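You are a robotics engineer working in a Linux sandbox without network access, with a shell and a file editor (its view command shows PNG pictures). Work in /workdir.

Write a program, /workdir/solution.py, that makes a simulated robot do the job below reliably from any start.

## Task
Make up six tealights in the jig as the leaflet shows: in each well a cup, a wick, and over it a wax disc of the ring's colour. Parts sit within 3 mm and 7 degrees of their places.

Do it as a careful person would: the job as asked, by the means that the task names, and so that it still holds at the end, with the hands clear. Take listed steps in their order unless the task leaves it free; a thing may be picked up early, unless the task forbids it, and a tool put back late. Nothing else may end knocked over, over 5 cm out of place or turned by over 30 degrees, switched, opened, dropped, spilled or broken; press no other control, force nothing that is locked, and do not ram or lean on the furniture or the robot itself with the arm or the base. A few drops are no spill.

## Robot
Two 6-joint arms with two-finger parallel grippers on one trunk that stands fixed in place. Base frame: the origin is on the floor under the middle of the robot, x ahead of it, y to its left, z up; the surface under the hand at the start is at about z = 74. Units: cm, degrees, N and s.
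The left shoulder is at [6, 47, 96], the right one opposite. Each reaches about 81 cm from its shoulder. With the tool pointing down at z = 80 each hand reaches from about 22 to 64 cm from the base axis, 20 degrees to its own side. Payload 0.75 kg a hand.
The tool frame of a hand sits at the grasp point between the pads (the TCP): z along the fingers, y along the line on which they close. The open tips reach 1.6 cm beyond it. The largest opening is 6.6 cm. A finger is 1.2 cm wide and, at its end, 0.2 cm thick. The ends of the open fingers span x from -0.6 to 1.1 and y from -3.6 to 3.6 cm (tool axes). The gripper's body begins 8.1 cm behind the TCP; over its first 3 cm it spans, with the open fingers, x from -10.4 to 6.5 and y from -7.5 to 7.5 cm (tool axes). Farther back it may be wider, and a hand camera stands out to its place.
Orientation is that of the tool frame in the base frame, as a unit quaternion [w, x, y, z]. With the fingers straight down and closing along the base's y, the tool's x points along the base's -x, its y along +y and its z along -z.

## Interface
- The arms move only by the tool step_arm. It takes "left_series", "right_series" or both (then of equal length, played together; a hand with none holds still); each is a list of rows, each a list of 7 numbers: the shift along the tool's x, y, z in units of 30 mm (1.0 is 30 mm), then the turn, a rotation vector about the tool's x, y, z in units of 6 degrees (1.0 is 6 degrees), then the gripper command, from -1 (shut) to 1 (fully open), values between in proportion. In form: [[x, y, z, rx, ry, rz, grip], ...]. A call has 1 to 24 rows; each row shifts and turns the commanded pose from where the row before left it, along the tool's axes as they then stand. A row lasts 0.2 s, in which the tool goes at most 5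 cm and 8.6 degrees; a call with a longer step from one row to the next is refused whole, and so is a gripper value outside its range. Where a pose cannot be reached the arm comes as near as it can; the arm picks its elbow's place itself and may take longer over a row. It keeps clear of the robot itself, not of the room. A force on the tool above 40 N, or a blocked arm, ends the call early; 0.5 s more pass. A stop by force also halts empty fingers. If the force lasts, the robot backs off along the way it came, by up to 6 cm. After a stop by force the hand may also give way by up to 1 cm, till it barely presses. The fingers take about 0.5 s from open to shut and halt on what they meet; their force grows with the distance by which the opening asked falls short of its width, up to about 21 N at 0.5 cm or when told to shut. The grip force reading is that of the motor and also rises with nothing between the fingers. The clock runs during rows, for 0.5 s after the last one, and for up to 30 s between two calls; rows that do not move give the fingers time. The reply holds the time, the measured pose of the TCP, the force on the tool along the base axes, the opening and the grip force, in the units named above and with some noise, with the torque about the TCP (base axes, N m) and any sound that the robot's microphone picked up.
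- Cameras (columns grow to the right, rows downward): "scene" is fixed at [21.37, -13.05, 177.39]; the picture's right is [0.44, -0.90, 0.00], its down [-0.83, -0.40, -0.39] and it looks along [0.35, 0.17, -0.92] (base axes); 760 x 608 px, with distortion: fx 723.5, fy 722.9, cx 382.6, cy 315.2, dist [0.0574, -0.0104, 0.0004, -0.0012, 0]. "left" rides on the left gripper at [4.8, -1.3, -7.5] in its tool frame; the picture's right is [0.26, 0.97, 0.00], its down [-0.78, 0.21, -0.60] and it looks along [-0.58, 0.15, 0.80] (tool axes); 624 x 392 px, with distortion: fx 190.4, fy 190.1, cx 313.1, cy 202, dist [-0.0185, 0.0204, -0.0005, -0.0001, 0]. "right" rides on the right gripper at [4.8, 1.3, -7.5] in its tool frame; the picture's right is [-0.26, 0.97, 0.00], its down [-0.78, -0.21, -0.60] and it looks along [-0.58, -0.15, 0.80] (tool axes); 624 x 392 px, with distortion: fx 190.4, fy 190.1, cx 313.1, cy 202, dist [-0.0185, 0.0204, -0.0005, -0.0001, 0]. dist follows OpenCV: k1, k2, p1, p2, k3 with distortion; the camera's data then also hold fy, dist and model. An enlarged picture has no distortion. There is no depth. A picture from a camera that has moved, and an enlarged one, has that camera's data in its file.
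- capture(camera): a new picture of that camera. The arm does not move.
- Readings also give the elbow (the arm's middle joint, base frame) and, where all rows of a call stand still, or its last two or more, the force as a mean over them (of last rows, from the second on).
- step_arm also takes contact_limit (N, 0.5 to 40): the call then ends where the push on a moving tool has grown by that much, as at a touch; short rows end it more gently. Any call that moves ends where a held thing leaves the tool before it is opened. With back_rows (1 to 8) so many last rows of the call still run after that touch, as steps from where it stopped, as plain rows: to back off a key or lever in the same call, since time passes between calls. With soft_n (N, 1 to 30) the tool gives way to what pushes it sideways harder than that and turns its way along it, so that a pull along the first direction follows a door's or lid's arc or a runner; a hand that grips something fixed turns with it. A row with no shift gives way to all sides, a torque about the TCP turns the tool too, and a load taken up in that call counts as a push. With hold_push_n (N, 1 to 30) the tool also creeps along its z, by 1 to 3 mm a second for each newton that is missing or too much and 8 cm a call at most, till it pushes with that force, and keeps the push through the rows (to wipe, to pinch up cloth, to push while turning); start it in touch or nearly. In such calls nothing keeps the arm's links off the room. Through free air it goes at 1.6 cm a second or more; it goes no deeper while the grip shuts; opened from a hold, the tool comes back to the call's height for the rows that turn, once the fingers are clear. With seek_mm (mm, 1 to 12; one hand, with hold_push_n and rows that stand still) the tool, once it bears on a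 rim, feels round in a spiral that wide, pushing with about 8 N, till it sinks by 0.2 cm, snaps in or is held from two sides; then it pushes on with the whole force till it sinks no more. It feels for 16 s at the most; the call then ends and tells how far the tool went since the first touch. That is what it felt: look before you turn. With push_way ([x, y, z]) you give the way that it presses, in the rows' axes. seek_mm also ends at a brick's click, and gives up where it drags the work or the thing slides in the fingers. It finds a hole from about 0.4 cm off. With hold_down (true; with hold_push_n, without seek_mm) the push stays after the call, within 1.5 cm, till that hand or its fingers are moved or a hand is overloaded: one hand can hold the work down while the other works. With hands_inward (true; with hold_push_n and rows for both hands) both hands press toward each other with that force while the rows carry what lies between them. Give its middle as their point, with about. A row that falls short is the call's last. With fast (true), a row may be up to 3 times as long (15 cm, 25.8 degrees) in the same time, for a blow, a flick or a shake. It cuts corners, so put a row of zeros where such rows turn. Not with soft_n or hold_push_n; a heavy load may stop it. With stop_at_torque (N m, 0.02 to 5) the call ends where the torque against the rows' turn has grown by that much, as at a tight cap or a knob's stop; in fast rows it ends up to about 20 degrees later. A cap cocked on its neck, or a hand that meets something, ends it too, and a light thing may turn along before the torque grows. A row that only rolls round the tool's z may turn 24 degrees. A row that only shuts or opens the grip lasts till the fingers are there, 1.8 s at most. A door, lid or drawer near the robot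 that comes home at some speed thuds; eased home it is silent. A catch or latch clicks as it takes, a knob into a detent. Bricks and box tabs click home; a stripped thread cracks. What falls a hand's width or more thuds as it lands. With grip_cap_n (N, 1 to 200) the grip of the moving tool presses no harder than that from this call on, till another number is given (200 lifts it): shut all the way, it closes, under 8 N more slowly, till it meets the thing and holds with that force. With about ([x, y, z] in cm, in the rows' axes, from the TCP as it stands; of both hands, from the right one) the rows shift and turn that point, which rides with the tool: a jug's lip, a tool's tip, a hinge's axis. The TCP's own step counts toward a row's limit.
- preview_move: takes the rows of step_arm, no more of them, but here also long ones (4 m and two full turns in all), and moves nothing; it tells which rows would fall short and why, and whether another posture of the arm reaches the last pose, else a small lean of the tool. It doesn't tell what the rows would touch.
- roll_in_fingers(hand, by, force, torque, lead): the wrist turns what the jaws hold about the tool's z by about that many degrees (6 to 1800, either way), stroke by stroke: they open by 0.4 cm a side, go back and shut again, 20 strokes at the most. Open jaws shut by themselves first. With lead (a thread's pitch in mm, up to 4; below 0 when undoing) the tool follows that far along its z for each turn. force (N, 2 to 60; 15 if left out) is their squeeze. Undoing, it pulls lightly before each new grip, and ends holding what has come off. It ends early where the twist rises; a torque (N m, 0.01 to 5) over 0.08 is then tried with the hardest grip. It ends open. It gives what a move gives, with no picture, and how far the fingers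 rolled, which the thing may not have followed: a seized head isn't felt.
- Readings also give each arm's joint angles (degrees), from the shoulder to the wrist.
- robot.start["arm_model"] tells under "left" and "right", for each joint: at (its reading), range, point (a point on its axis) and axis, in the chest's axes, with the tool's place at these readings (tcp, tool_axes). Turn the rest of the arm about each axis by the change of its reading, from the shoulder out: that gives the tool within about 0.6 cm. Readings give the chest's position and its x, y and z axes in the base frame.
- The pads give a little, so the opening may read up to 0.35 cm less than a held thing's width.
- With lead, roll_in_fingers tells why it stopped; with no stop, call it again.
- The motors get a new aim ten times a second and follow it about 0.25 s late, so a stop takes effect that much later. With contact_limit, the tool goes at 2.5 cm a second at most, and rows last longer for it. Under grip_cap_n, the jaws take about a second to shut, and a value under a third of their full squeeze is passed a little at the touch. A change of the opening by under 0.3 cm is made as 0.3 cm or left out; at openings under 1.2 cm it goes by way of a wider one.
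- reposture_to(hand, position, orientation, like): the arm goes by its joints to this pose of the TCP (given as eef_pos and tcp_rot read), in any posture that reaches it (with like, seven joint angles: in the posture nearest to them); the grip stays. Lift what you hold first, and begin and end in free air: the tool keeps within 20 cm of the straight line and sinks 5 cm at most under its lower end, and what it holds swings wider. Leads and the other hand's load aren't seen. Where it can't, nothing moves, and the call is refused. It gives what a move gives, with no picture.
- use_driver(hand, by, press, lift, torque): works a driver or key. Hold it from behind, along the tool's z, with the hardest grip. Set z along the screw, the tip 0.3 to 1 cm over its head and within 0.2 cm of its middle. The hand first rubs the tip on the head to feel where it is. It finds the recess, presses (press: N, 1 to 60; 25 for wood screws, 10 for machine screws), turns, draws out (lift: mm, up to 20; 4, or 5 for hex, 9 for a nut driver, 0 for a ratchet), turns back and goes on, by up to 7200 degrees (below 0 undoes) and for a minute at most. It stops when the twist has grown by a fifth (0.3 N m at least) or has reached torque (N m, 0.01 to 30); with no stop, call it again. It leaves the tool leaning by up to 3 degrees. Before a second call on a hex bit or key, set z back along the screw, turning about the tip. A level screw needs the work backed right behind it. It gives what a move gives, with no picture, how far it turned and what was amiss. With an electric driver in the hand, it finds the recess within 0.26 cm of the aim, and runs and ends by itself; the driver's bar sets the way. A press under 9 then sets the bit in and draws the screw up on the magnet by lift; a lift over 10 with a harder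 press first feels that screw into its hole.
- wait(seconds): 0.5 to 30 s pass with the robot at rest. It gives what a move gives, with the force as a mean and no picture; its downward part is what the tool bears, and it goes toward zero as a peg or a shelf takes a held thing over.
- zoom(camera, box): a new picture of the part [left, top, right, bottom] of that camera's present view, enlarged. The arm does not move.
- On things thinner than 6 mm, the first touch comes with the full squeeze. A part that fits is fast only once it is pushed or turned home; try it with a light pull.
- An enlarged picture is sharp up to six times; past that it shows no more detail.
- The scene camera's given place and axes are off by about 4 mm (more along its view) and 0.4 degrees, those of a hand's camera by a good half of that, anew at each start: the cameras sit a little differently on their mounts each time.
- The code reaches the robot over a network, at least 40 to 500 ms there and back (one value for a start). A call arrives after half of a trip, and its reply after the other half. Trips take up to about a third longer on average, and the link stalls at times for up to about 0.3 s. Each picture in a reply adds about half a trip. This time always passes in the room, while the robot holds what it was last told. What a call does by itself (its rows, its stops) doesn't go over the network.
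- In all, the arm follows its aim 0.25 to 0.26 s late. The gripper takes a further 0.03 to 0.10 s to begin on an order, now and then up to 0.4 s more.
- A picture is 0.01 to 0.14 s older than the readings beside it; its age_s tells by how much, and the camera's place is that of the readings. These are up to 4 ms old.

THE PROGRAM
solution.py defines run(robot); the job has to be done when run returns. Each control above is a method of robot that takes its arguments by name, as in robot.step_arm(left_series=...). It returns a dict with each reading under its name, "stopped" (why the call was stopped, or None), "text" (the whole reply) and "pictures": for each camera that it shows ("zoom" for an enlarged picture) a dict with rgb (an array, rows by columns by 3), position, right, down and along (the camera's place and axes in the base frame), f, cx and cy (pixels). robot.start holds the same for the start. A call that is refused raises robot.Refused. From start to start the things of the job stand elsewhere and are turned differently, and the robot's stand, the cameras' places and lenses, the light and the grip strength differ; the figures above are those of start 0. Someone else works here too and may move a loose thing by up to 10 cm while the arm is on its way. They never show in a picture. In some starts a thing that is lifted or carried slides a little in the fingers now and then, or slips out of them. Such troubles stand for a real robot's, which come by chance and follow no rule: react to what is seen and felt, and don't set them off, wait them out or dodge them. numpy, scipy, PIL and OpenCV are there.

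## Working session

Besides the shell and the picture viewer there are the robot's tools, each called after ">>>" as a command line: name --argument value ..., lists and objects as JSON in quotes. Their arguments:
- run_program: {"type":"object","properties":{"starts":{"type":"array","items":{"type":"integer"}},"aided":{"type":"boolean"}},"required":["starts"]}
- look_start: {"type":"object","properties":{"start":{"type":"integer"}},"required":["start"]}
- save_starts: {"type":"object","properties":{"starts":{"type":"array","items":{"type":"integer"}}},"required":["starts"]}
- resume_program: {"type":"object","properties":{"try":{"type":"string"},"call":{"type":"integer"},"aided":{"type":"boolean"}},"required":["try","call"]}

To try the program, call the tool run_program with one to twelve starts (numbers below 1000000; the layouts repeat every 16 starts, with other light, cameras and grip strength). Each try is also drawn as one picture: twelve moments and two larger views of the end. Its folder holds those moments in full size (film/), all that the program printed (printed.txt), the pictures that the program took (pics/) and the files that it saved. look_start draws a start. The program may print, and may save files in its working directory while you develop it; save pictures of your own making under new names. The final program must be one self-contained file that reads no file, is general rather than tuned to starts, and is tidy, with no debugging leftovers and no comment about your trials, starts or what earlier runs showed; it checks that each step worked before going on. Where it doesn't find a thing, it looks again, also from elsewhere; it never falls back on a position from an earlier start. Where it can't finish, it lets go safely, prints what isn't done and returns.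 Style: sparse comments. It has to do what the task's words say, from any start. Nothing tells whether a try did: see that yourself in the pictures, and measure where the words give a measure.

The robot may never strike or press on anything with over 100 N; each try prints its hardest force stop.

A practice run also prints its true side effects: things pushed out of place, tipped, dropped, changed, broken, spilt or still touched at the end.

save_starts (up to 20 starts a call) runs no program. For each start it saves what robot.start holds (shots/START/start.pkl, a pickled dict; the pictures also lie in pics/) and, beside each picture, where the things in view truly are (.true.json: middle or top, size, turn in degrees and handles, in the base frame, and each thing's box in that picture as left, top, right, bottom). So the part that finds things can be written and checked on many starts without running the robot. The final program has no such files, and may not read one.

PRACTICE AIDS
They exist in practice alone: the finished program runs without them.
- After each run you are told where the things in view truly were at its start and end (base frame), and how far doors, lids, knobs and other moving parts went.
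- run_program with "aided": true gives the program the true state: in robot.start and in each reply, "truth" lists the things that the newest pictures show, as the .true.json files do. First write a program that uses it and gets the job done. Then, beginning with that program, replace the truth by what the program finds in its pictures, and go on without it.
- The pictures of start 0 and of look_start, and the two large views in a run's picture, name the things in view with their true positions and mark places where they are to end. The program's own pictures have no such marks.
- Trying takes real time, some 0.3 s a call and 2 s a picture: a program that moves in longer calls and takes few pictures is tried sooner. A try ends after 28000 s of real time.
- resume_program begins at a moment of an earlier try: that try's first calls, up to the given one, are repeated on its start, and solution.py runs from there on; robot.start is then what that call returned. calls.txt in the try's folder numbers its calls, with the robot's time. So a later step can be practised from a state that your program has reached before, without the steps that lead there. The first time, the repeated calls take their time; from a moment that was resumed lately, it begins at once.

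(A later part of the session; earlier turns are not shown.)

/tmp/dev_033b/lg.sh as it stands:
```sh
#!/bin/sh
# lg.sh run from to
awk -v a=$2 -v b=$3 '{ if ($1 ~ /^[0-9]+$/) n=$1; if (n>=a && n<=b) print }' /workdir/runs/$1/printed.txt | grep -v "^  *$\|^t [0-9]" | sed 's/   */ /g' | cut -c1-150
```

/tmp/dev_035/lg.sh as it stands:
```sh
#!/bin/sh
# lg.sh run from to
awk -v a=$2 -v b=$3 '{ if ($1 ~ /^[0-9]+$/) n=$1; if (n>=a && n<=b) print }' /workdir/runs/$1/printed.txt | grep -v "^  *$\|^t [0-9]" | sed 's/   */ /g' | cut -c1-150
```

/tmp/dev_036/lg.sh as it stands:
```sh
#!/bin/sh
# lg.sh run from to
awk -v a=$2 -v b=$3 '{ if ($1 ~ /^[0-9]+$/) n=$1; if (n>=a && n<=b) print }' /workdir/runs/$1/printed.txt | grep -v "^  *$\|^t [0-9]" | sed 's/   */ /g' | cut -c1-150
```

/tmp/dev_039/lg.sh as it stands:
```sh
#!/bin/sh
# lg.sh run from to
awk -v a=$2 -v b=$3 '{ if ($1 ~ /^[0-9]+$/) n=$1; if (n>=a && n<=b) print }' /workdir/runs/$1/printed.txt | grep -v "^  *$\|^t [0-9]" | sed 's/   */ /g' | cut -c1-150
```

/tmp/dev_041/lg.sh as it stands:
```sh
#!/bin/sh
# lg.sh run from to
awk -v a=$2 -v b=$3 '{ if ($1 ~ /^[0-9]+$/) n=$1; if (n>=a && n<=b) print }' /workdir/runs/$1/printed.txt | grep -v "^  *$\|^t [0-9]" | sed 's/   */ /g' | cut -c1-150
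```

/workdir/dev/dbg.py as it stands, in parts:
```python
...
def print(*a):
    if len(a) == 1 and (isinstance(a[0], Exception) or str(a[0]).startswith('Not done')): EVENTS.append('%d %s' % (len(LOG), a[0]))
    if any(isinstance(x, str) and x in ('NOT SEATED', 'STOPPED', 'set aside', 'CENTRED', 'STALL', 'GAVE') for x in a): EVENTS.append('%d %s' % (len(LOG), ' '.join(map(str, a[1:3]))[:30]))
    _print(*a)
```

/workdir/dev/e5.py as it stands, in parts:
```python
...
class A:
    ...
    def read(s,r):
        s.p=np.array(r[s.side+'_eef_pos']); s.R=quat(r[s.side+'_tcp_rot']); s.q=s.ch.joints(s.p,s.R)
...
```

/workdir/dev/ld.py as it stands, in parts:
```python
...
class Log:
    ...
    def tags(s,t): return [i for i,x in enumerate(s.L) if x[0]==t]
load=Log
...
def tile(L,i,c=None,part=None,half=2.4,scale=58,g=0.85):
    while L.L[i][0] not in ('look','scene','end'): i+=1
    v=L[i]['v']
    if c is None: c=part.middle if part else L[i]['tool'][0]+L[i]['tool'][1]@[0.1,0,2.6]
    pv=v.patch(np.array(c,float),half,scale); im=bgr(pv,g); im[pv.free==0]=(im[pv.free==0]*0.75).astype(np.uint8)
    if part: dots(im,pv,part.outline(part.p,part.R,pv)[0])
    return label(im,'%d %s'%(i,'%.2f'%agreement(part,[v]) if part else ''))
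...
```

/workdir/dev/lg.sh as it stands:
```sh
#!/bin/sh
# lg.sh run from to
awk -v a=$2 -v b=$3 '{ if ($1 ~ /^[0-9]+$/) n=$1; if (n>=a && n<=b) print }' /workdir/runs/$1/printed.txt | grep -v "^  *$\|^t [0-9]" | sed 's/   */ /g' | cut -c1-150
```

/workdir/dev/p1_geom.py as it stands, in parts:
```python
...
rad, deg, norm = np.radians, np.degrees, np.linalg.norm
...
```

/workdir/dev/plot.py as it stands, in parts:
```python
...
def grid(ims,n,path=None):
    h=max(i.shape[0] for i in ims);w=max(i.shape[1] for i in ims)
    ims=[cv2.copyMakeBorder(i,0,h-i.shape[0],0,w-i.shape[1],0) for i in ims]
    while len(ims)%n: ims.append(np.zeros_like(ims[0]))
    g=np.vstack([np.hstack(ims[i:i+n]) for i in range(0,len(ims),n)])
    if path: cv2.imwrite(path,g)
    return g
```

```bash
cd /workdir && cat dev/dbg.py; cat dev/p5_plan.py
```

```text
# ---- development only
import pickle, time, json
np.set_printoptions(precision=2, suppress=True, linewidth=200)
LOG = []; SENDS = []; QUIET = []
def pack(v):
    if isinstance(v, View): return ('view', cv2.imencode('.jpg', np.clip(v.image + .5, 0, 255).astype(np.uint8), [1, 97, cv2.IMWRITE_JPEG_SAMPLING_FACTOR, cv2.IMWRITE_JPEG_SAMPLING_FACTOR_444])[1], v.position, v.axes, v.f, v.centre, np.packbits(v.free))
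    if isinstance(v, Part): return ('part', v.shape.name, v.p, v.R, v.score, v.colour, v.in_cup)
    if isinstance(v, list): return [pack(x) for x in v]
    return v
def keep(tag, **kw):
    LOG.append((tag, {k: pack(v) for k, v in kw.items()}))
def dump():
    keep('sends', s=tuple(SENDS))
    pickle.dump(LOG, open('log.pkl', 'wb'))
def say(*a):
    print('%4d %5.0f' % (len(LOG), NOW[0]), *[('%.2f' % x if isinstance(x, (float, np.floating)) else x) for x in a])
NOW = [0, None]; LAST = [None, None]
def wrapm(cls, name, after):
    f = getattr(cls, name)
    def g(self, *a, **k):
        r = f(self, *a, **k); after(self, r, *a, **k); return r
    setattr(cls, name, g)
def _read(s, r, *a): NOW[0] = r.get('t', NOW[0]); NOW[1] = r
wrapm(Arm, 'read', _read)
wrapm(Arm, 'look', lambda s, v, *a: keep('look', v=v, side=s.side, tool=s.pose(), width=s.width, t=NOW[0]))
wrapm(Scene, 'look', lambda s, v, *a: keep('scene', v=v))
Part.__repr__ = lambda s: '<%s%s %s t%.0f@%.0f s%.2f>' % (s.colour[:1], s.shape.name, s.p, s.tilt, deg(np.arctan2(s.axis[1], s.axis[0])), s.score)
def truth(robot):
    return robot.capture(camera='scene').get('truth')
def trace():
    def ident(s, r, part, views, *a): say('  ident', r, 'hover %.2f' % s.table.hover(r)); keep('ident', part=r, prior=part, n=len(views))
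    wrapm(Bench, 'identify', ident)
    fi = Job.inspect
    fl = locate
    def loc(held, views):
        LAST[1] = fl(held, views); return LAST[1]
    fr = refine
    def ref(*a, **k):
        LAST[0] = fr(*a, **k); return LAST[0]
    globals()['locate'], globals()['refine'] = loc, ref
    def insp(s, arm, *a):
        held = s.held; LAST[1] = None
        try: fi(s, arm, *a)
        finally:
            if LAST[1]: told(arm, held, LAST[1])
    def told(arm, held, r):
        say('  held', r.p, 'beta %.0f' % angle_between(r.axis, -UP), 'd', r.p - held.p, '%.1f deg' % angle_between(r.axis, held.axis), 's%.2f' % r.score, 'w', arm.width)
        keep('held', part=r.carried(*arm.pose()), prior=held.carried(*arm.pose()))
    Job.inspect = insp
    def cg(s, r, arm, part, *a):
        w = r[2]; r = r[:2]; h = part.relative(*r); say('  grasp', arm.side, 'DIA' if part.shape is WICK and w > 1 else 'FACE' if part.shape is WICK and abs(h.axis[1]) > .7 else '', 'tilt %.0f beta %.0f' % (angle_between(r[1][:, 2], -UP), angle_between(h.axis, -UP)), h.p, 'q', deg(arm.solve(*r)).round(), 'room', s.table.room(r[0][None], r[1][None], (w, w + SPARE)))
    wrapm(Job, 'choose_grasp', cg)
    def st(s, r, p, *a, point=np.zeros(3), **k):
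        if QUIET: return
        t, R = s.pose(); say('    settle', (10 * (t + R @ point - p)).round(1), a, NOW[1][s.side + '_ft_force'])
    wrapm(Arm, 'settle', st)
    fc = Bench.claim
    wrapm(Bench, 'in_seat', lambda s, r, *a: LAST.__setitem__(0, r))
    def sd(s, part, views):
        well = s.well_under(part); LAST[0] = None; seat = well is not None and s.seat(part.shape, well); r = fc(s, part, views); fit = LAST[0]
        if fit:
            say('SEATED' if r else 'NOT SEATED', well, fit, 'off', fit.middle - seat.middle); keep('claim', part=fit, ok=r)
        return r
    Bench.claim = sd
    def sv(s, r):
        say('survey', s.jig.p, deg(s.jig.yaw), [int(sum(p.shape is h and p.score > .5 for p in s.loose)) for h in SHAPES], [len(s.lacking(h)) for h in SHAPES])
        keep('survey', loose=s.loose, jig=(s.jig.p, s.jig.R), colours=s.colours, white=s.white[None])
        if not any(t == 'table' for t, _ in LOG): keep('table', floor=s.table.floor.astype('f4'), fixed=s.table.fixed.astype('f4'))
    wrapm(Bench, 'survey', sv)
    fs = Arm.send
    def send(s, commands, **k):
        try: fs(s, commands, **k)
        except Stopped as e: say('STOPPED', e); raise
        finally: SENDS.append((len(LOG), s.side, len(commands), s.aim, s.command, s.q, s.lag(s.q), NOW[1][s.side + '_ft_force']))
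    Arm.send = send
    wrapm(Job, 'unhook', lambda s, r, arm, *a: say('CENTRED', 'unhooked'))
    wrapm(Job, 'press_home', lambda s, r, arm, *a: say('CENTRED', 'pressed', SENDS[-2][-1]))
    fd = Arm.dip
    def dip(s, point, height):
        p, R = s.pose(); a = p + R @ point; arc = s.arc(point); n = len(SENDS); r = fd(s, point, height); p, R = s.pose(); b = p + R @ point
        say('DIP' if r else 'STALL', len(SENDS) - n, (10 * (b - a - arc * (b - a)[2])).round(1), 'depth %.2f' % (height + 0.45 - b[2]), NOW[1][s.side + '_ft_force'])
        return r
    Arm.dip = dip
    fg = Job.gave_way
    def gw(s, arm):
        held = s.held; r = fg(s, arm); f = LAST[1]
        say('GAVE' if r else 'firm', 'd', f.middle - held.middle, '%.1f deg' % angle_between(f.axis, held.axis), 's%.2f' % f.score, 'w', arm.width)
        keep('gave', part=f.carried(*arm.pose()), prior=held.carried(*arm.pose()))
        return r
    Job.gave_way = gw
    def sa(s, r, arm): say('set aside')
    wrapm(Job, 'set_aside', sa)
    def stroked(s, r, arm, point, way, length, hooked):
        say('stroke', point, way[:2], length, hooked, 'from', s.jig.p, deg(s.jig.yaw))
    wrapm(Job, 'stroke', stroked)
    f = Bench.fit_jig
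    def fj(s, view, p, R, extra=(), **k):
        r = f(s, view, p, R, extra, **k)
        if len(extra): say('  jig d', r[0] - p, '%.2f deg q%.2f' % (deg(rotvec(r[1] @ R.T)[2]), r[2]))
        return r
    Bench.fit_jig = fj
    def cal(s, r):
        q, position, axes = (np.array(c) for c in zip(*s.sightings)); p, R = s.camera(q); spin = rotvec(R @ np.swapaxes(axes, 1, 2))
        shift = p - position + np.cross(spin, 12 * axes[..., 2])
        say('cal', s.side, len(q), deg(q[-1]).round(), 'rms mm %.2f deg %.2f' % (10 * shift.std(), deg(spin.std())))
    wrapm(Arm, 'calibrate', cal)

def summary(job):
    print(' ' * 1900)
    print('white', np.array(list(job.white.values())), 't %.0f' % NOW[0], 'placed', len(job.placed), 'events:', '; '.join(EVENTS).replace('NOT SEATED', 'NS').replace('set aside', 'SA')[:600])
EVENTS = []
_print = print
def print(*a):
    if len(a) == 1 and (isinstance(a[0], Exception) or str(a[0]).startswith('Not done')): EVENTS.append('%d %s' % (len(LOG), a[0]))
    if any(isinstance(x, str) and x in ('NOT SEATED', 'STOPPED', 'set aside', 'CENTRED', 'STALL', 'GAVE') for x in a): EVENTS.append('%d %s' % (len(LOG), ' '.join(map(str, a[1:3]))[:30]))
    _print(*a)


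# ---------------------------------------------------------------- the table

def lattice(*ranges):
    return np.array(list(product(*(np.linspace(a, b, int(abs(b - a) / 1.3) + 1) for a, b in ranges))))


def finger_points():
    share = np.linspace(0, 1, 10)[:, None, None] ** 1.6
    rings = np.concatenate([TIP + share * (FINGER[1] - TIP), np.linspace(FINGER[1], FINGER[2], 3)[1:]])
    between = [rings[:, :2] + share * (rings[:, 2:] - rings[:, :2]) for share in (0, 0.33, 0.67, 1)]
    return np.reshape(between, (-1, 3))


TIP = FINGER[0]
FINGER_POINTS = finger_points()
BODY_POINTS = np.vstack([lattice((-4, 4), (-7.5, 7.5), (-8.1, -8.1)), lattice((-10.4, -4), (-3, 3), (-8.1, -8.1)),
                         lattice((-14, -14), (-3, 3), (-13, -13)), lattice((5, 6.4), (-2.7, 2.7), (-7.2, -7.2))])


class Table:
    """A height map of the table, its two mats and whatever else stands on it."""
    PITCH, CORNER, CELLS = 0.2, np.array([14.0, -62.0]), (380, 620)
    MAT, LEAFLET, MAT_TOP = np.array([13.0, 11.0]), 21.0, TABLE + 0.9

    def __init__(self, view, jig):
        self.jig, self.scope = jig, 15
        self.points = np.dstack([self.CORNER + np.indices(self.CELLS).transpose(1, 2, 0) * self.PITCH,
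                                 np.full(self.CELLS, self.MAT_TOP)])
        x, y = self.points[..., 0], self.points[..., 1]
        photo = cv2.GaussianBlur(view.colour(self.points), (0, 0), 1) + 1
        seen = view.shows(self.points) & (x > 30) & (x < 82) & ~self.inside(jig.p, jig.R, jig.HALF + 2)
        bare = np.median(photo[seen & (x < 38) & (abs(y) < 40)], axis=0)
        dark = np.where(photo.sum(-1) < 0.5 * bare.sum(), 1, -1).astype(np.float32) * seen
        self.floor = np.full(self.CELLS, TABLE)
        for _ in range(2):
            guess = self.find(dark, self.mat_pattern, 90)
            p, R, _ = align(self.mat_outline, *guess, [view], (0.8, 0.5, 0.3), [1, 1, 1e5, 1e8, 1e8, 1])
            self.floor[self.inside(p, R, self.MAT)], dark[self.inside(p, R, self.MAT)] = self.MAT_TOP, -1
            seen &= ~self.inside(p, R, self.MAT + 1)
        back = x[self.floor > TABLE].max()
        pale = np.clip(np.log(photo[..., 0] / np.median(photo[seen & (x > back), 0])), 0, 0.3) * seen * (x > back - 2)
        p, R = self.find(pale.astype(np.float32), self.leaflet_pattern, 12)
        behind, along = np.moveaxis((self.points - p) @ R[:, :2], -1, 0)
        leaflet = 1.7 * (behind + 1.2) * (abs(along) < self.LEAFLET + 1)
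        # Other large things are taken for trays.
        tint = norm(photo / photo.sum(-1, keepdims=True) - bare / bare.sum(), axis=-1)
        other = cv2.morphologyEx(((tint > 0.018) & seen).astype(np.uint8), cv2.MORPH_CLOSE, np.ones((5, 5)))
        other = cv2.morphologyEx(other, cv2.MORPH_OPEN, np.ones((25, 25))) * (x > 38) * (leaflet <= 0)
        depth = cv2.distanceTransform(other.astype(np.uint8), cv2.DIST_L2, 3) * self.PITCH
        self.fixed = np.maximum(self.floor, TABLE + np.maximum(leaflet, other * np.clip(2.2 + 0.6 * depth, 3, 7)))
        self.fixed[x < 18.5] = TABLE + 13  # the robot itself
        self.near = self.far = self.fixed
        self.sure = cv2.erode(self.floor, np.ones((5, 5)))
        self.off_mat = self.distances(self.floor == TABLE)

    def inside(self, p, R, half):
        return (abs((self.points - p) @ R[:, :2]) < half).all(-1)

    def find(self, image, pattern, most):
        """Where a pattern, turned by at most so many degrees, fits an image of the table best."""
        small, best = np.ascontiguousarray(image[::2, ::2]), (-np.inf,)
        offsets = (np.indices((131, 131)).transpose(1, 2, 0) - 65) * 2 * self.PITCH
        for yaw in rad(np.arange(-most, most, 1.5)):
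            score = cv2.filter2D(small, -1, pattern(offsets @ about(2, yaw)[:2, :2]), borderType=cv2.BORDER_CONSTANT)
            i, j = np.unravel_index(score.argmax(), score.shape)
            best = max(best, (score[i, j], yaw, 2 * i, 2 * j))
        return self.points[best[2:]], about(2, best[1])

    def mat_pattern(self, offsets):
        beyond = (abs(offsets) - self.MAT).max(-1)
        return 2.0 * (beyond < 0) - (beyond < 2)

    def leaflet_pattern(self, offsets):
        """The pale margin at the foot of the leaflet, which leans back behind the mats."""
        behind, along = offsets[..., 0], abs(offsets[..., 1]) - self.LEAFLET
        return np.sign(behind + 0.01) * (abs(behind) < 1.3) * (2.0 * (along < 0) - (along < 4))

    def mat_outline(self, p, R, view):
        sides, t = heading(np.arange(4) * np.pi / 2)[:, None], np.linspace(-0.95, 0.95, 30)[:, None]
        tangents = np.cross(UP, sides) + 0 * t
        points = p + ((sides + t * tangents) * np.r_[self.MAT, 0]).reshape(-1, 3) @ R.T
        seen = view.shows(points)
        return points[seen], (tangents.reshape(-1, 3) @ R.T)[seen], np.ones(seen.sum())

    def cell(self, points):
        index = np.clip(np.round((points[..., :2] - self.CORNER) / self.PITCH), 0, np.subtract(self.CELLS, 1))
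        return tuple(np.moveaxis(index.astype(int), -1, 0))

    def ground(self, points):
        """The height of what a part at these points surely rests on."""
        local = ((points - self.jig.p) @ self.jig.R)[..., :2]
        in_well = norm(local[..., None, :] - Jig.WELLS[:, :2], axis=-1).min(-1) < 2.3
        on_jig = (abs(local) < Jig.HALF - 0.4).all(-1)
        return np.where(on_jig, Jig.TOP - Jig.DEPTH * in_well, self.sure[self.cell(points)])

    def on_mat(self, part):
        return self.sure[self.cell(part.middle)] > TABLE

    def may_hold(self, p):
        """Whether a part can have got to this point."""
        near = self.off_mat[self.cell(p)] < self.scope or norm(p - self.jig.p) < self.scope + 10
        return near and self.fixed[self.cell(p)] < TABLE + 3.4

    def oddness(self, part):
        """How unlikely it is that a part lies like this: it leans only where the ground has a step."""
        lean = abs(angle_between(RESTING[part.shape], UP) - part.tilt).min()
        propped = np.ptp(self.ground(part.middle + 2.3 * cone((90, 16)))) > 0 and lean > 10
        return 0.2 * max(abs(self.hover(part)) - 0.3, 0) + (0.03 if propped else 0.15) * min(lean / 2, 1)

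    def hover(self, part):
        points = part.surface()
        return (points[:, 2] - self.ground(points)).min()

    def rest(self, part, eye):
        """Slide the part along the line of sight till it lies on the ground."""
        ray = unit(part.middle - eye)
        for _ in range(2):
            part = replace(part, p=part.p - ray * self.hover(part) / ray[2])
        return part

    def heights(self, parts, with_jig=True):
        heights = self.fixed.copy()
        if with_jig:
            heights[self.inside(self.jig.p, self.jig.R, Jig.HALF)] = Jig.TOP
        for part in parts:
            points = part.surface()
            np.maximum.at(heights, self.cell(points), points[:, 2])
        return heights

    def distances(self, free):
        return cv2.distanceTransform(free.astype(np.uint8), cv2.DIST_L2, 5) * self.PITCH

    def gaps(self, heights):
        """Distance from each cell to the nearest thing on the table or to its front edge."""
        return self.distances((heights <= TABLE) & (self.points[..., 0] > 20))

    def beware(self, heights):
        self.near, self.far = cv2.dilate(heights, np.ones((3, 3))) + 0.12, cv2.dilate(heights, np.ones((9, 9))) + 0.5

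    def room(self, p, R, openings):
        """How far the hand stays above the heights to beware of, at each of these poses."""
        fingers = np.vstack([(FINGER_POINTS + [0, w / 2, 0]) * [1, side, 1] for w in openings for side in (-1, 1)])
        gaps = []
        for points, heights in ((fingers, self.near), (BODY_POINTS, self.far)):
            points = p[:, None] + points @ np.swapaxes(R, 1, 2)
            gaps.append((points[..., 2] - heights[self.cell(points)]).min(1))
        return np.minimum(*gaps)


# ---------------------------------------------------------------- planning

SQUEEZE = 8  # newtons
SPARE = 1.3  # how much wider than a part the fingers come and go


def strain(arm, p, R):
    """How awkward these tool poses are; infinite where out of reach. A stretched arm holds its aim badly."""
    cost, tilt = np.full(len(p), np.inf), angle_between(R[..., 2], -UP)
    near = tilt < 66
    near[near] = arm.chain.margin(arm.chain.joints(p[near], R[near])) > -10 if near.any() else False
    if near.any():
        q = arm.solve(p[near] + np.array([[UP * 0], [UP * 4]]), np.stack([R[near]] * 2))
        margin, (_, _, elbow, forearm, _, roll) = arm.chain.margin(q).min(0), q[0].T
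        cost[near] = np.where(margin > 0, 3 / (abs(margin) + 1.5) + 0.4 * (forearm ** 2 + roll ** 2)
                              + 0.35 / np.tan(np.clip(-elbow, 0.3, np.pi / 2)) ** 2 + (tilt[near] / 45) ** 2, np.inf)
    return cost


def leans(arm, p, most=54):
    """Tool orientations at this point that lean every way, with the hand camera toward the shoulder."""
    bearing = about(2, arm.chain.joints(p, TOOL_DOWN)[0])
    return bearing @ swing(UP, cone((0.01, 1), *((tilt, 16) for tilt in range(6, most + 1, 6)))) @ TOOL_DOWN


def cup_holds(R, lean):
    outline = np.linspace([FINGER[1, 0], TIP[0], TIP[2]], [TIP[0], TIP[2], FINGER[1, 2]], 80).reshape(-1, 3) @ R.T
    for overlap, side in product((0.5, 0.65, 0.8), (-1, 1)):
        rim = outline[:, 2].min() + overlap
        sunk = outline[outline[:, 2] < rim, 0]
        if abs(lean) < 61 and np.ptp(sunk) < 2.4:
            p = [-(sunk.min() + sunk.max()) / 2, side * CUP.pinch, CUP.height - rim]
            yield p, (lean / 25) ** 2 + 4 * (0.8 - overlap) + 3 * max(np.ptp(sunk) - 1.9, 0)


def wick_holds(R, lean):
    helpless = 4 * (lean > 85) + 4 * (lean > 95) + 8 * (lean < -70)  # the hand could not stand it up
    for height, (aside, depth) in product((1.1, 1.4, 1.8, 2.3), ((0.1, 0.45), (0.1, 0.3), (0.35, 0.16), (-0.3, 0.16))):
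        p = height * UP - R @ [aside, 0, 1.6 - depth]
        foot = (np.linspace([-0.75, 0, 0.1], [0.75, 0, 0.1], 7) - p) @ R
        if not np.any((foot[:, 2] < 1.75) & (abs(foot[:, 0] - 0.15) < 1.25 - 0.22 * foot[:, 2])):
            shallow = 6 * (0.45 - depth) * np.sin(rad(lean)) ** 2 + 5 * abs(aside - 0.15)
            yield p, (lean / 35) ** 2 + 2.3 - height + shallow + helpless


def disc_holds(R, lean):
    slant = min(abs(lean), 180 - abs(lean))
    if slant > 55:
        yield DISC.height / 2 * UP - 1.25 * R[:, 2], (lean / 25) ** 2
        return
    corner = TIP[-1 if R[2, 0] * R[2, 2] > 0 else 0, 0]
    touch = np.sign(corner) * 0.4 * min(slant / 25, 1)
    for level in (0.2, 0.35, 0.5, 0.65):
        overlap = DISC.height - level - abs(corner - touch) * np.sin(rad(slant))
        if overlap > 0.3:
            height = DISC.height - overlap if abs(lean) < 90 else overlap
            shallow = 10 * max(0.62 - overlap, 0) + 3 * abs(level - 0.5)
            yield height * UP - R @ [touch, 0, 1.6], (lean / 25) ** 2 + shallow


def holds(ways, width):
    """Ways to hold a part: tool poses in its frame, closing along its y, each with its drawback and width."""
    leaning = [(about(1, -rad(lean)) @ TOOL_DOWN, lean) for lean in np.arange(-150, 151, 7.5)]
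    return [(p, R, cost, width) for R, lean in leaning for p, cost in ways(R, lean)]


def foot_holds():
    """A lying wick can also be taken across its foot or by the foot's faces, if only to be laid down elsewhere."""
    for aside in (-0.2, 0.1, 0.35):
        for R in about(1, rad(np.arange(90, 271, 7.5))) @ TOOL_DOWN:
            yield -R @ [aside, 0, 1.28], R, 19 + 5 * abs(aside - 0.1), 1.45
        for side, askew in product((-1, 1), (0, 15, 30)):
            R = about(0, side * rad(90 - askew))
            yield [0, 0.55 * side, 0] - R @ [aside, 0, 1.33], R, 20 + 5 * abs(aside - 0.1) + (askew / 15) ** 2, 0.1


HOLDS = {shape: [np.array(column) for column in zip(*rows)] for shape, rows in (
    (CUP, holds(cup_holds, 0.1)), (WICK, holds(wick_holds, 0.1) + list(foot_holds())), (DISC, holds(disc_holds, 3.3)))}


def grasps(arm, table, part, slack):
    """Every hold turned round the part's axis, as tool poses with their costs."""
    p, R, _, widths = HOLDS[part.shape]
    spins = upright(part.axis) @ about(2, rad(np.arange(0, 360, 10 if part.tilt > 10 else 15)))
    p, R = part.p + p @ np.swapaxes(spins, 1, 2), spins[:, None] @ R
    cost = strain(arm, p.reshape(-1, 3), R.reshape(-1, 3, 3)).reshape(p.shape[:2])
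    for width in set(widths):
        fit = np.isfinite(cost) & (widths == width)
        room = table.room(p[fit], R[fit], (width, width + SPARE))
        cramped = 0.6 * np.exp(-np.maximum(room, 0) / 0.3) - 60 * np.minimum(room, 0)
        cost[fit] += np.where(room > -slack, cramped, np.inf)
    return p, R, cost


def deliveries(held, goal, like, tilt):
    """Tool poses that give the held part the goal's pose, but for a tilt that spares the wrist."""
    R = swing(like @ held.axis, goal.axis) @ like
    R = turn(unit(np.cross(R[:, 2], -UP)) * rad(tilt)) @ R
    R = turn(rad(np.arange(0, 360, 10))[:, None] * goal.axis) @ R
    return goal.p - R @ held.p, R


def unlike(R, like):
    """A cost for turning away from an orientation chosen before."""
    return 0 if like is None else 1.5 * np.sqrt(np.maximum(3 - (R * like).sum((-1, -2)), 0))


def centred(held):
    """The pose that a part takes between the closed fingers."""
    if held.shape is WICK and abs(held.axis[1]) > 0.7:
        return replace(held, p=held.p * [1, 0, 1], R=upright(unit(held.axis * [0, 1, 0])))
    middle, R = held.middle, upright(unit(held.axis * [1, 0, 1]))
    middle[1] = np.sign(middle[1]) * held.shape.pinch
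    return replace(held, p=middle - R[:, 2] * held.shape.height / 2, R=R)


def locate(held, views):
    """Where a part is between the fingers, from views in the tool frame. It can only have slid or swung there."""
    most = 42 if held.shape is DISC else 24
    axes = about(1, rad(np.arange(-most, most + 1, 6))) @ held.axis
    across = unit(np.cross(held.p - views[0].position, [0, 1, 0]))
    guesses = [replace(held, p=held.p + slide * across) for slide in (0, -0.2, 0.2, -0.4, 0.4)]
    guesses += [centred(guess) for view in views for guess in match(held.shape, axes, [view], held.middle, 0.8, 3)]
    fits = [refine(guess, views, (0.14, 0.14, 0.1, 0.07, 0.06), (100, 400, 100, 3000, 300, 3000)) for guess in guesses]
    best = max(fits, key=lambda fit: fit.score - 0.08 * norm(fit.middle - held.middle)
               - 0.004 * angle_between(fit.axis, held.axis))
    return replace(best, colour=held.colour)


def xy(z):
    return np.stack([z.real, z.imag], -1)


def slides(centre, yaw, contacts, ways, steps):
    """Where the jig goes, step by step, under a fingertip; plane vectors are complex numbers."""
    path, ways, gyration = [], ways * np.exp(1j * yaw) * Jig.STEP, Jig.GYRATION ** 2
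    for _ in range(steps):
        lever = contacts * np.exp(1j * yaw)
        shift = (gyration * ways + lever * (ways * lever.conj()).real) / (gyration + abs(lever) ** 2)
        centre, yaw = centre + shift, yaw + (shift * lever.conj()).imag / gyration
        path.append((centre, yaw))
    return tuple(np.stack(column, -1) for column in zip(*path))


def handles(wells):
    """Where and which way a fingertip can push the jig: on its sides, and in the given wells."""
    rows = [(complex(*Jig.WELLS[well, :2]) + 2 * way, way, True)
            for well in wells for way in np.exp(1j * np.arange(16) * np.pi / 8)]
    for side, share, slant in product(range(4), np.linspace(-0.8, 0.8, 9), rad([-18, 0, 18])):
        out, half = 1j ** side, np.roll(Jig.HALF, side)
        rows.append((out * (half[0] + 1j * share * half[1]), -out * np.exp(1j * slant), False))
    return tuple(np.array(column) for column in zip(*rows))


def next_stroke(table, heights, shoulder, goal, remaining, wells):
    """The first stroke (point, way, length, in a well) of a cheap series that slides the jig to the goal, if any."""
    gaps, finger_room = table.gaps(heights), table.distances(heights <= Table.MAT_TOP)
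    contacts, ways, hooked = handles(wells)
    rim = [[x, y] for x, y in product(np.linspace(-1, 1, 21), np.linspace(-1, 1, 15)) if max(abs(x), abs(y)) == 1]
    rim, lengths = np.array(rim) * Jig.HALF @ [1, 1j], Jig.STEP * np.arange(1, 9)
    centre, yaw, cost, first = np.array([[complex(*table.jig.p[:2])]]), np.array([[table.jig.yaw]]), np.zeros(1), None
    left = remaining(centre - goal[0], wrap(yaw - goal[1])).item()
    urgency, plans = max(4 / left, 1), []
    for _ in range(6):
        point, way = centre + contacts * np.exp(1j * yaw), ways * np.exp(1j * yaw)
        out = (point[..., None] + way[..., None] * lengths) - complex(*shoulder[:2])
        reach = np.maximum(abs(out), abs(point - complex(*shoulder[:2]))[..., None])
        outward = (way[..., None] * out.conj()).real / abs(out)
        ramp = np.maximum(-outward, 0) * np.maximum(reach - np.where(hooked, 55, 47)[:, None], 0)
        cramped = finger_room[table.cell(xy(point - way))][..., None] < 1.2
        blocked = (reach > 69) | np.where(hooked[:, None], outward > 0.3, cramped)
        by_trunk = np.maximum(25.5 - np.minimum(out.real + shoulder[0], point.real[..., None]), 0)
        hemmed_in = np.maximum(23.5 - (point - 7 * way).real, 0)[..., None] * np.maximum(outward, 0) ** 2
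        centres, yaws = slides(centre, yaw, contacts, ways, len(lengths))
        gap = gaps[table.cell(xy(centres[..., None] + rim * np.exp(1j * yaws)[..., None]))].min(-1)
        total = cost[:, None, None] + 1 + (np.maximum(reach - 55, 0) / 12) ** 2 + (ramp / 8) ** 2 + 100 * blocked \
            + 2 * by_trunk ** 2 + hemmed_in + np.cumsum(2 * np.maximum(0.7 + 0.12 * lengths - gap, 0) ** 2, -1)
        outlook = total + urgency * remaining(centres - goal[0], wrap(yaws - goal[1]))
        order = np.argsort(outlook, axis=None)[:400]
        spots = np.round(np.c_[xy(centres.flat[order]), 12 * yaws.flat[order]])
        picked = np.unravel_index(order[np.sort(np.unique(spots, axis=0, return_index=True)[1])[:14]], outlook.shape)
        first = np.c_[picked[1], picked[2]] if first is None else first[picked[0]]
        centre, yaw, cost = centres[picked][:, None], yaws[picked][:, None], total[picked]
        rests = outlook[picked] - cost
        plans += [(price + 2 * rest, *stroke) for price, rest, stroke in zip(cost, rests, first)
                  if rest < 0.8 * urgency * left and price < 100]
    if not plans:
        return None
    _, handle, length = min(plans)
    point, way = (table.jig.R[:, :2] @ xy(z[handle]) for z in (contacts, ways))
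    return table.jig.p + point, unit(way * [1, 1, 0]), lengths[length], hooked[handle]
```

```bash
cd /workdir && cat > /tmp/q.py <<'E'
exec(open('/workdir/dev/ld.py').read())
L=load('066_start116')
S=L[L.tags('sends')[0]]['s']
for s in S:
    if 224<=s[0]<=227: print(s[0],s[1],s[2],'aim',deg(s[3]).round(1),'cmd',deg(s[4]).round(1),'q',deg(s[5]).round(1),s[7])
print([ (i,L.L[i][0]) for i in range(220,250)])
ims=[]
for i in (220,221,223,224,247,248):
    try: ims.append(tile(L,i,half=3.5,scale=50))
    except Exception as e: print(e)
grid(ims,3,'/tmp/a.png')
E
python3 /tmp/q.py
```

```text
224 right 4 aim [ 36.9  40.  -73.3  19.7  78.5  32.7] cmd [ 37.2  40.2 -72.3  19.6  78.9  33. ] q [ 37.   39.8 -73.   19.6  78.8  32.9] [-9.5, -8.1, 2.4]
226 right 6 aim [ 37.   42.3 -72.2  19.5  82.   33.9] cmd [ 37.3  45.  -71.3  19.4  82.3  34.1] q [ 37.3  42.4 -71.9  19.1  82.1  34.2] [-1.4, -1.6, -6.1]
226 right 35 aim [  21.6   44.1 -101.8   70.6   66.4 -144.9] cmd [  21.6   44.1 -101.4   70.8   66.6 -144.8] q [  21.8   43.9 -101.5   70.4   66.5 -144.4] [-6.5, -2.8, 3.5]
226 right 14 aim [  21.5   37.  -100.1   73.    64.4 -150.5] cmd [  21.4   37.   -99.2   73.3   64.4 -150.5] q [  21.5   36.7  -99.5   72.6   64.6 -149.9] [-8.1, -2.1, 5.1]
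226 right 2 aim [  21.5   36.2  -99.5   72.6   64.6 -149.9] cmd [  21.6   36.2  -99.2   72.8   64.8 -149.8] q [  21.6   36.1  -99.6   72.6   64.4 -149.8] [-3.8, -2.2, 3.7]
226 right 2 aim [  21.6   36.1  -99.4   72.6   64.6 -149.8] cmd [  21.6   37.2  -98.6   72.7   65.  -149.8] q [  21.5   36.   -99.5   72.6   64.7 -150.1] [-5.1, -1.2, -0.6]
226 right 2 aim [  21.5   36.   -99.3   72.6   64.9 -150.1] cmd [  21.5   37.1  -98.5   72.8   65.2 -150.1] q [  21.5   36.   -99.3   72.5   64.9 -150.1] [-5.6, -1.4, -0.9]
226 right 2 aim [  21.5   36.   -99.2   72.2   65.2 -150.1] cmd [  21.5   36.   -99.2   72.2   65.2 -150.1] q [  21.5   36.   -99.2   72.2   65.2 -150.1] [0.5, -0.6, -0.7]
226 right 8 aim [  21.5   43.7 -101.1   69.8   67.3 -144.2] cmd [  21.7   45.9 -101.2   69.8   67.7 -144. ] q [  21.5   44.4 -100.9   70.2   67.3 -144.2] [8.4, 3.1, -6.4]
226 right 25 aim [  66.   103.2 -118.2   -0.    74.9   -0. ] cmd [  66.2  104.5 -118.3   -0.2   75.1    0.2] q [  66.2  103.5 -118.1   -0.2   75.2    0.1] [3.1, 7.3, 0.8]
[(220, 'look'), (221, 'look'), (222, 'ident'), (223, 'look'), (224, 'look'), (225, 'held'), (226, 'scene'), (227, 'scene'), (228, 'scene'), (229, 'scene'), (230, 'scene'), (231, 'scene'), (232, 'scene'), (233, 'scene'), (234, 'scene'), (235, 'scene'), (236, 'scene'), (237, 'scene'), (238, 'scene'), (239, 'scene'), (240, 'scene'), (241, 'scene'), (242, 'scene'), (243, 'scene'), (244, 'scene'), (245, 'scene'), (246, 'survey'), (247, 'look'), (248, 'look'), (249, 'ident')]
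```

View /tmp/a.png

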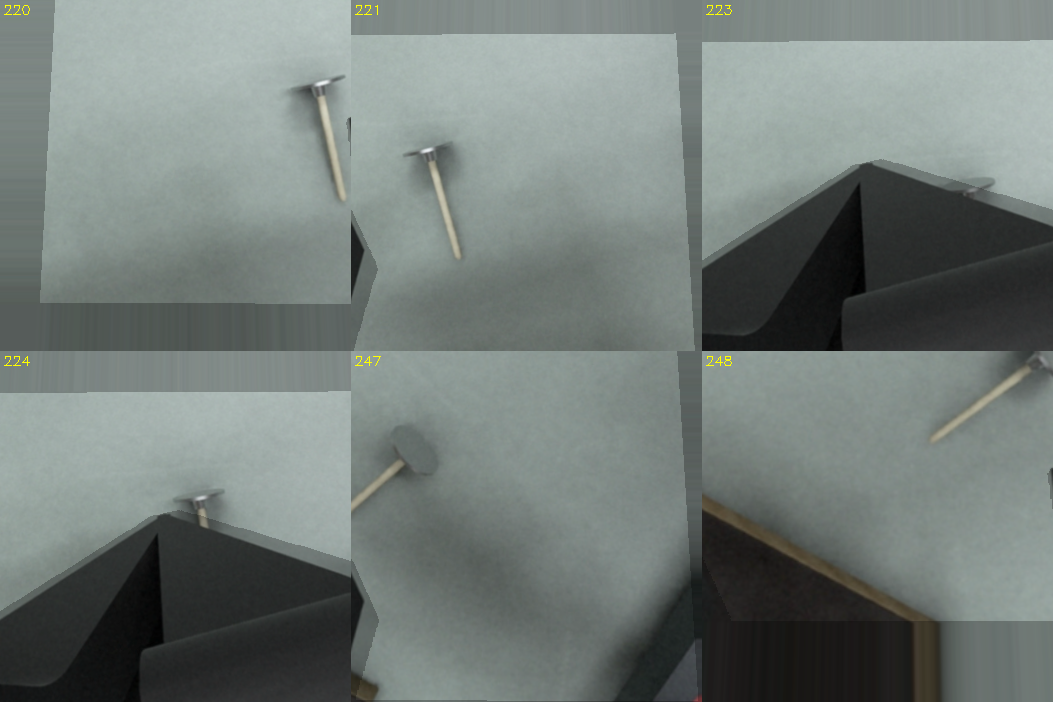

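```bash
cd /workdir && sh dev/lg.sh 066_start115 222 375 | cut -c1-170
```

```text
 222 924 ident <wick [65.94 13.1 74.55] t101@-89 s0.64> hover -0.17
 223 924 grasp left FACE tilt 39 beta 105 [0.35 0.14 1.86] q [-35. 15. -40. 30. 31. -48.] room [-0.26]
 223 937 settle [ 1.3 -1.6 3.8] (0.1, 0.06, 6) [0.4, 0.4, 8.7]
 225 944 held [0.64 0.01 2.07] beta 90 d [-0.1 0.01 0.02] 0.4 deg s0.71 w 0.00
 226 956 settle [-0.6 0.2 -0.7] (0.3, 0.08, 4) [-1.3, 1.9, 3.7]
 228 964 ident <wick [31.27 15.05 74.66] t101@-110 s0.63> hover -0.06
 229 964 set aside
 231 974 ident <wick [31.24 15.03 74.75] t101@-110 s0.70> hover 0.03
 232 974 grasp left tilt 26 beta 75 [1.44 0. 1.91] q [-63. 35. -76. 21. 67. 35.] room [0.08]
 234 982 ident <wick [31.24 14.89 74.72] t101@-110 s0.64> hover -0.00
 235 982 grasp left tilt 26 beta 75 [1.44 0. 1.91] q [-63. 35. -76. 21. 67. 35.] room [0.08]
 235 991 settle [0.1 0.2 0. ] (0.1, 0.06, 6) [-1.6, 3.0, -2.1]
 235 993 STOPPED stopped in row 2 (left hand): the held thing left the tool; the commanded pose is now the measured one
stopped in row 2 (left hand): the held thing left the tool; the commanded pose is now the measured one
 255 1001 survey [34.36 -1.04 76.2 ] -11.58 [0, 1, 6] [0, 1, 6]
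 258 1040 ident <wick [31.59 14.85 74.8 ] t101@-114 s0.71> hover 0.08
 259 1040 grasp left tilt 26 beta 75 [1.44 0. 1.91] q [-64. 36. -77. 22. 65. 38.] room [0.08]
 261 1048 ident <wick [31.59 14.83 74.91] t101@-114 s0.67> hover 0.18
 262 1048 grasp left tilt 26 beta 75 [1.44 0. 1.91] q [-64. 36. -77. 22. 65. 38.] room [0.08]
 262 1061 settle [ 0.6 0.7 -0.4] (0.1, 0.06, 6) [-3.1, 3.6, 1.9]
 264 1068 held [ 1.22 -0. 1.74] beta 75 d [-0.15 -0. -0.11] 0.5 deg s0.11 w 0.00
the wick is not in the fingers as it was
 265 1081 settle [ 0.6 -0.2 0.6] (0.3, 0.08, 4) [-4.3, 3.0, 4.2]
no wick there
 287 1101 survey [34.36 -1.04 76.2 ] -11.58 [0, 1, 6] [0, 1, 6]
 290 1142 ident <wick [31.64 14.87 74.55] t101@-114 s0.69> hover -0.17
 291 1142 grasp left tilt 26 beta 75 [1.44 0. 1.91] q [-63. 35. -77. 22. 65. 37.] room [0.08]
 293 1151 ident <wick [31.61 14.83 74.92] t101@-114 s0.67> hover 0.20
 294 1151 grasp left tilt 26 beta 75 [1.44 0. 1.91] q [-64. 36. -77. 22. 65. 38.] room [0.08]
 294 1159 settle [0. 0.1 0.6] (0.1, 0.06, 6) [-3.2, 3.1, 2.9]
 296 1166 held [ 1.2 -0. 1.89] beta 75 d [-0.2 -0. -0.07] 0.1 deg s0.08 w 0.00
the wick is not in the fingers as it was
 297 1179 settle [ 1.2 -0.2 0.6] (0.3, 0.08, 4) [-6.5, 3.6, 5.5]
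no wick there
 319 1199 survey [34.36 -1.05 76.2 ] -11.58 [0, 1, 6] [0, 1, 6]
 322 1236 ident <wick [31.61 14.87 74.68] t101@-114 s0.70> hover -0.04
 323 1236 grasp left tilt 26 beta 75 [1.44 0. 1.91] q [-63. 35. -77. 22. 65. 37.] room [0.08]
 325 1245 ident <wick [31.58 14.83 74.87] t101@-114 s0.64> hover 0.15
 326 1245 grasp left tilt 26 beta 75 [1.44 0. 1.91] q [-64. 36. -77. 22. 65. 38.] room [0.08]
 326 1253 settle [-0.7 -0.4 -0.6] (0.1, 0.06, 6) [-2.1, 4.8, 2.9]
 328 1261 held [ 1.08 -0. 1.86] beta 69 d [-0.44 -0. -0.03] 5.6 deg s0.15 w 0.00
the wick is not in the fingers as it was
 329 1275 settle [-0.5 -0.1 0.5] (0.3, 0.08, 4) [-0.6, -0.3, -1.7]
no wick there
 351 1294 survey [34.36 -1.04 76.2 ] -11.58 [0, 1, 6] [0, 1, 6]
 354 1332 ident <wick [31.67 14.87 74.72] t101@-116 s0.72> hover -0.00
 355 1332 grasp left tilt 26 beta 75 [1.44 0. 1.91] q [-64. 36. -78. 23. 65. 38.] room [0.08]
 357 1340 ident <wick [31.64 14.85 74.87] t101@-115 s0.68> hover 0.15
 358 1340 grasp left tilt 26 beta 75 [1.44 0. 1.91] q [-64. 36. -77. 23. 65. 38.] room [0.08]
 358 1348 settle [ 0.4 -0.2 0.2] (0.1, 0.06, 6) [-1.4, 2.2, 3.0]
 360 1356 held [1.5 0.01 1.93] beta 76 d [0.06 0.01 0.01] 1.0 deg s0.28 w 0.12
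 361 1367 settle [-0.4 0.5 -0.3] (0.3, 0.08, 4) [-3.7, 2.3, 5.4]
 363 1375 ident <wick [31.52 15.63 73.94] t0@-79 s0.79> hover -0.06
 364 1375 set aside
 366 1387 ident <wick [31.51 15.58 73.98] t0@-151 s0.56> hover -0.02
 367 1387 grasp left tilt 8 beta 8 [0.4 0. 3.43] q [ -51. 52. -102. 1. 31. -3.] room [1.65]
 367 1396 settle [ 0.5 0.7 -0.2] (0.1, 0.06, 6) [-4.4, 5.5, 3.1]
 369 1403 held [0.39 0. 3.43] beta 7 d [0.03 0. 0.02] 0.1 deg s0.60 w 0.14
 372 1409 held [0.39 0. 3.42] beta 7 d [-0.01 0. -0.01] 0.4 deg s0.51 w 0.14
 374 1409 jig d [ 0. 0.02 -0.02] 0.04 deg q0.72
 374 1412 settle [-0.4 -0.2 -0.5] (0.3, 0.5, 3) [1.9, -3.6, 2.6]
 374 1426 settle [ 0.1 0.5 -1.3] (0.05, 0.08, 12) [5.2, -6.8, -0.7]
```

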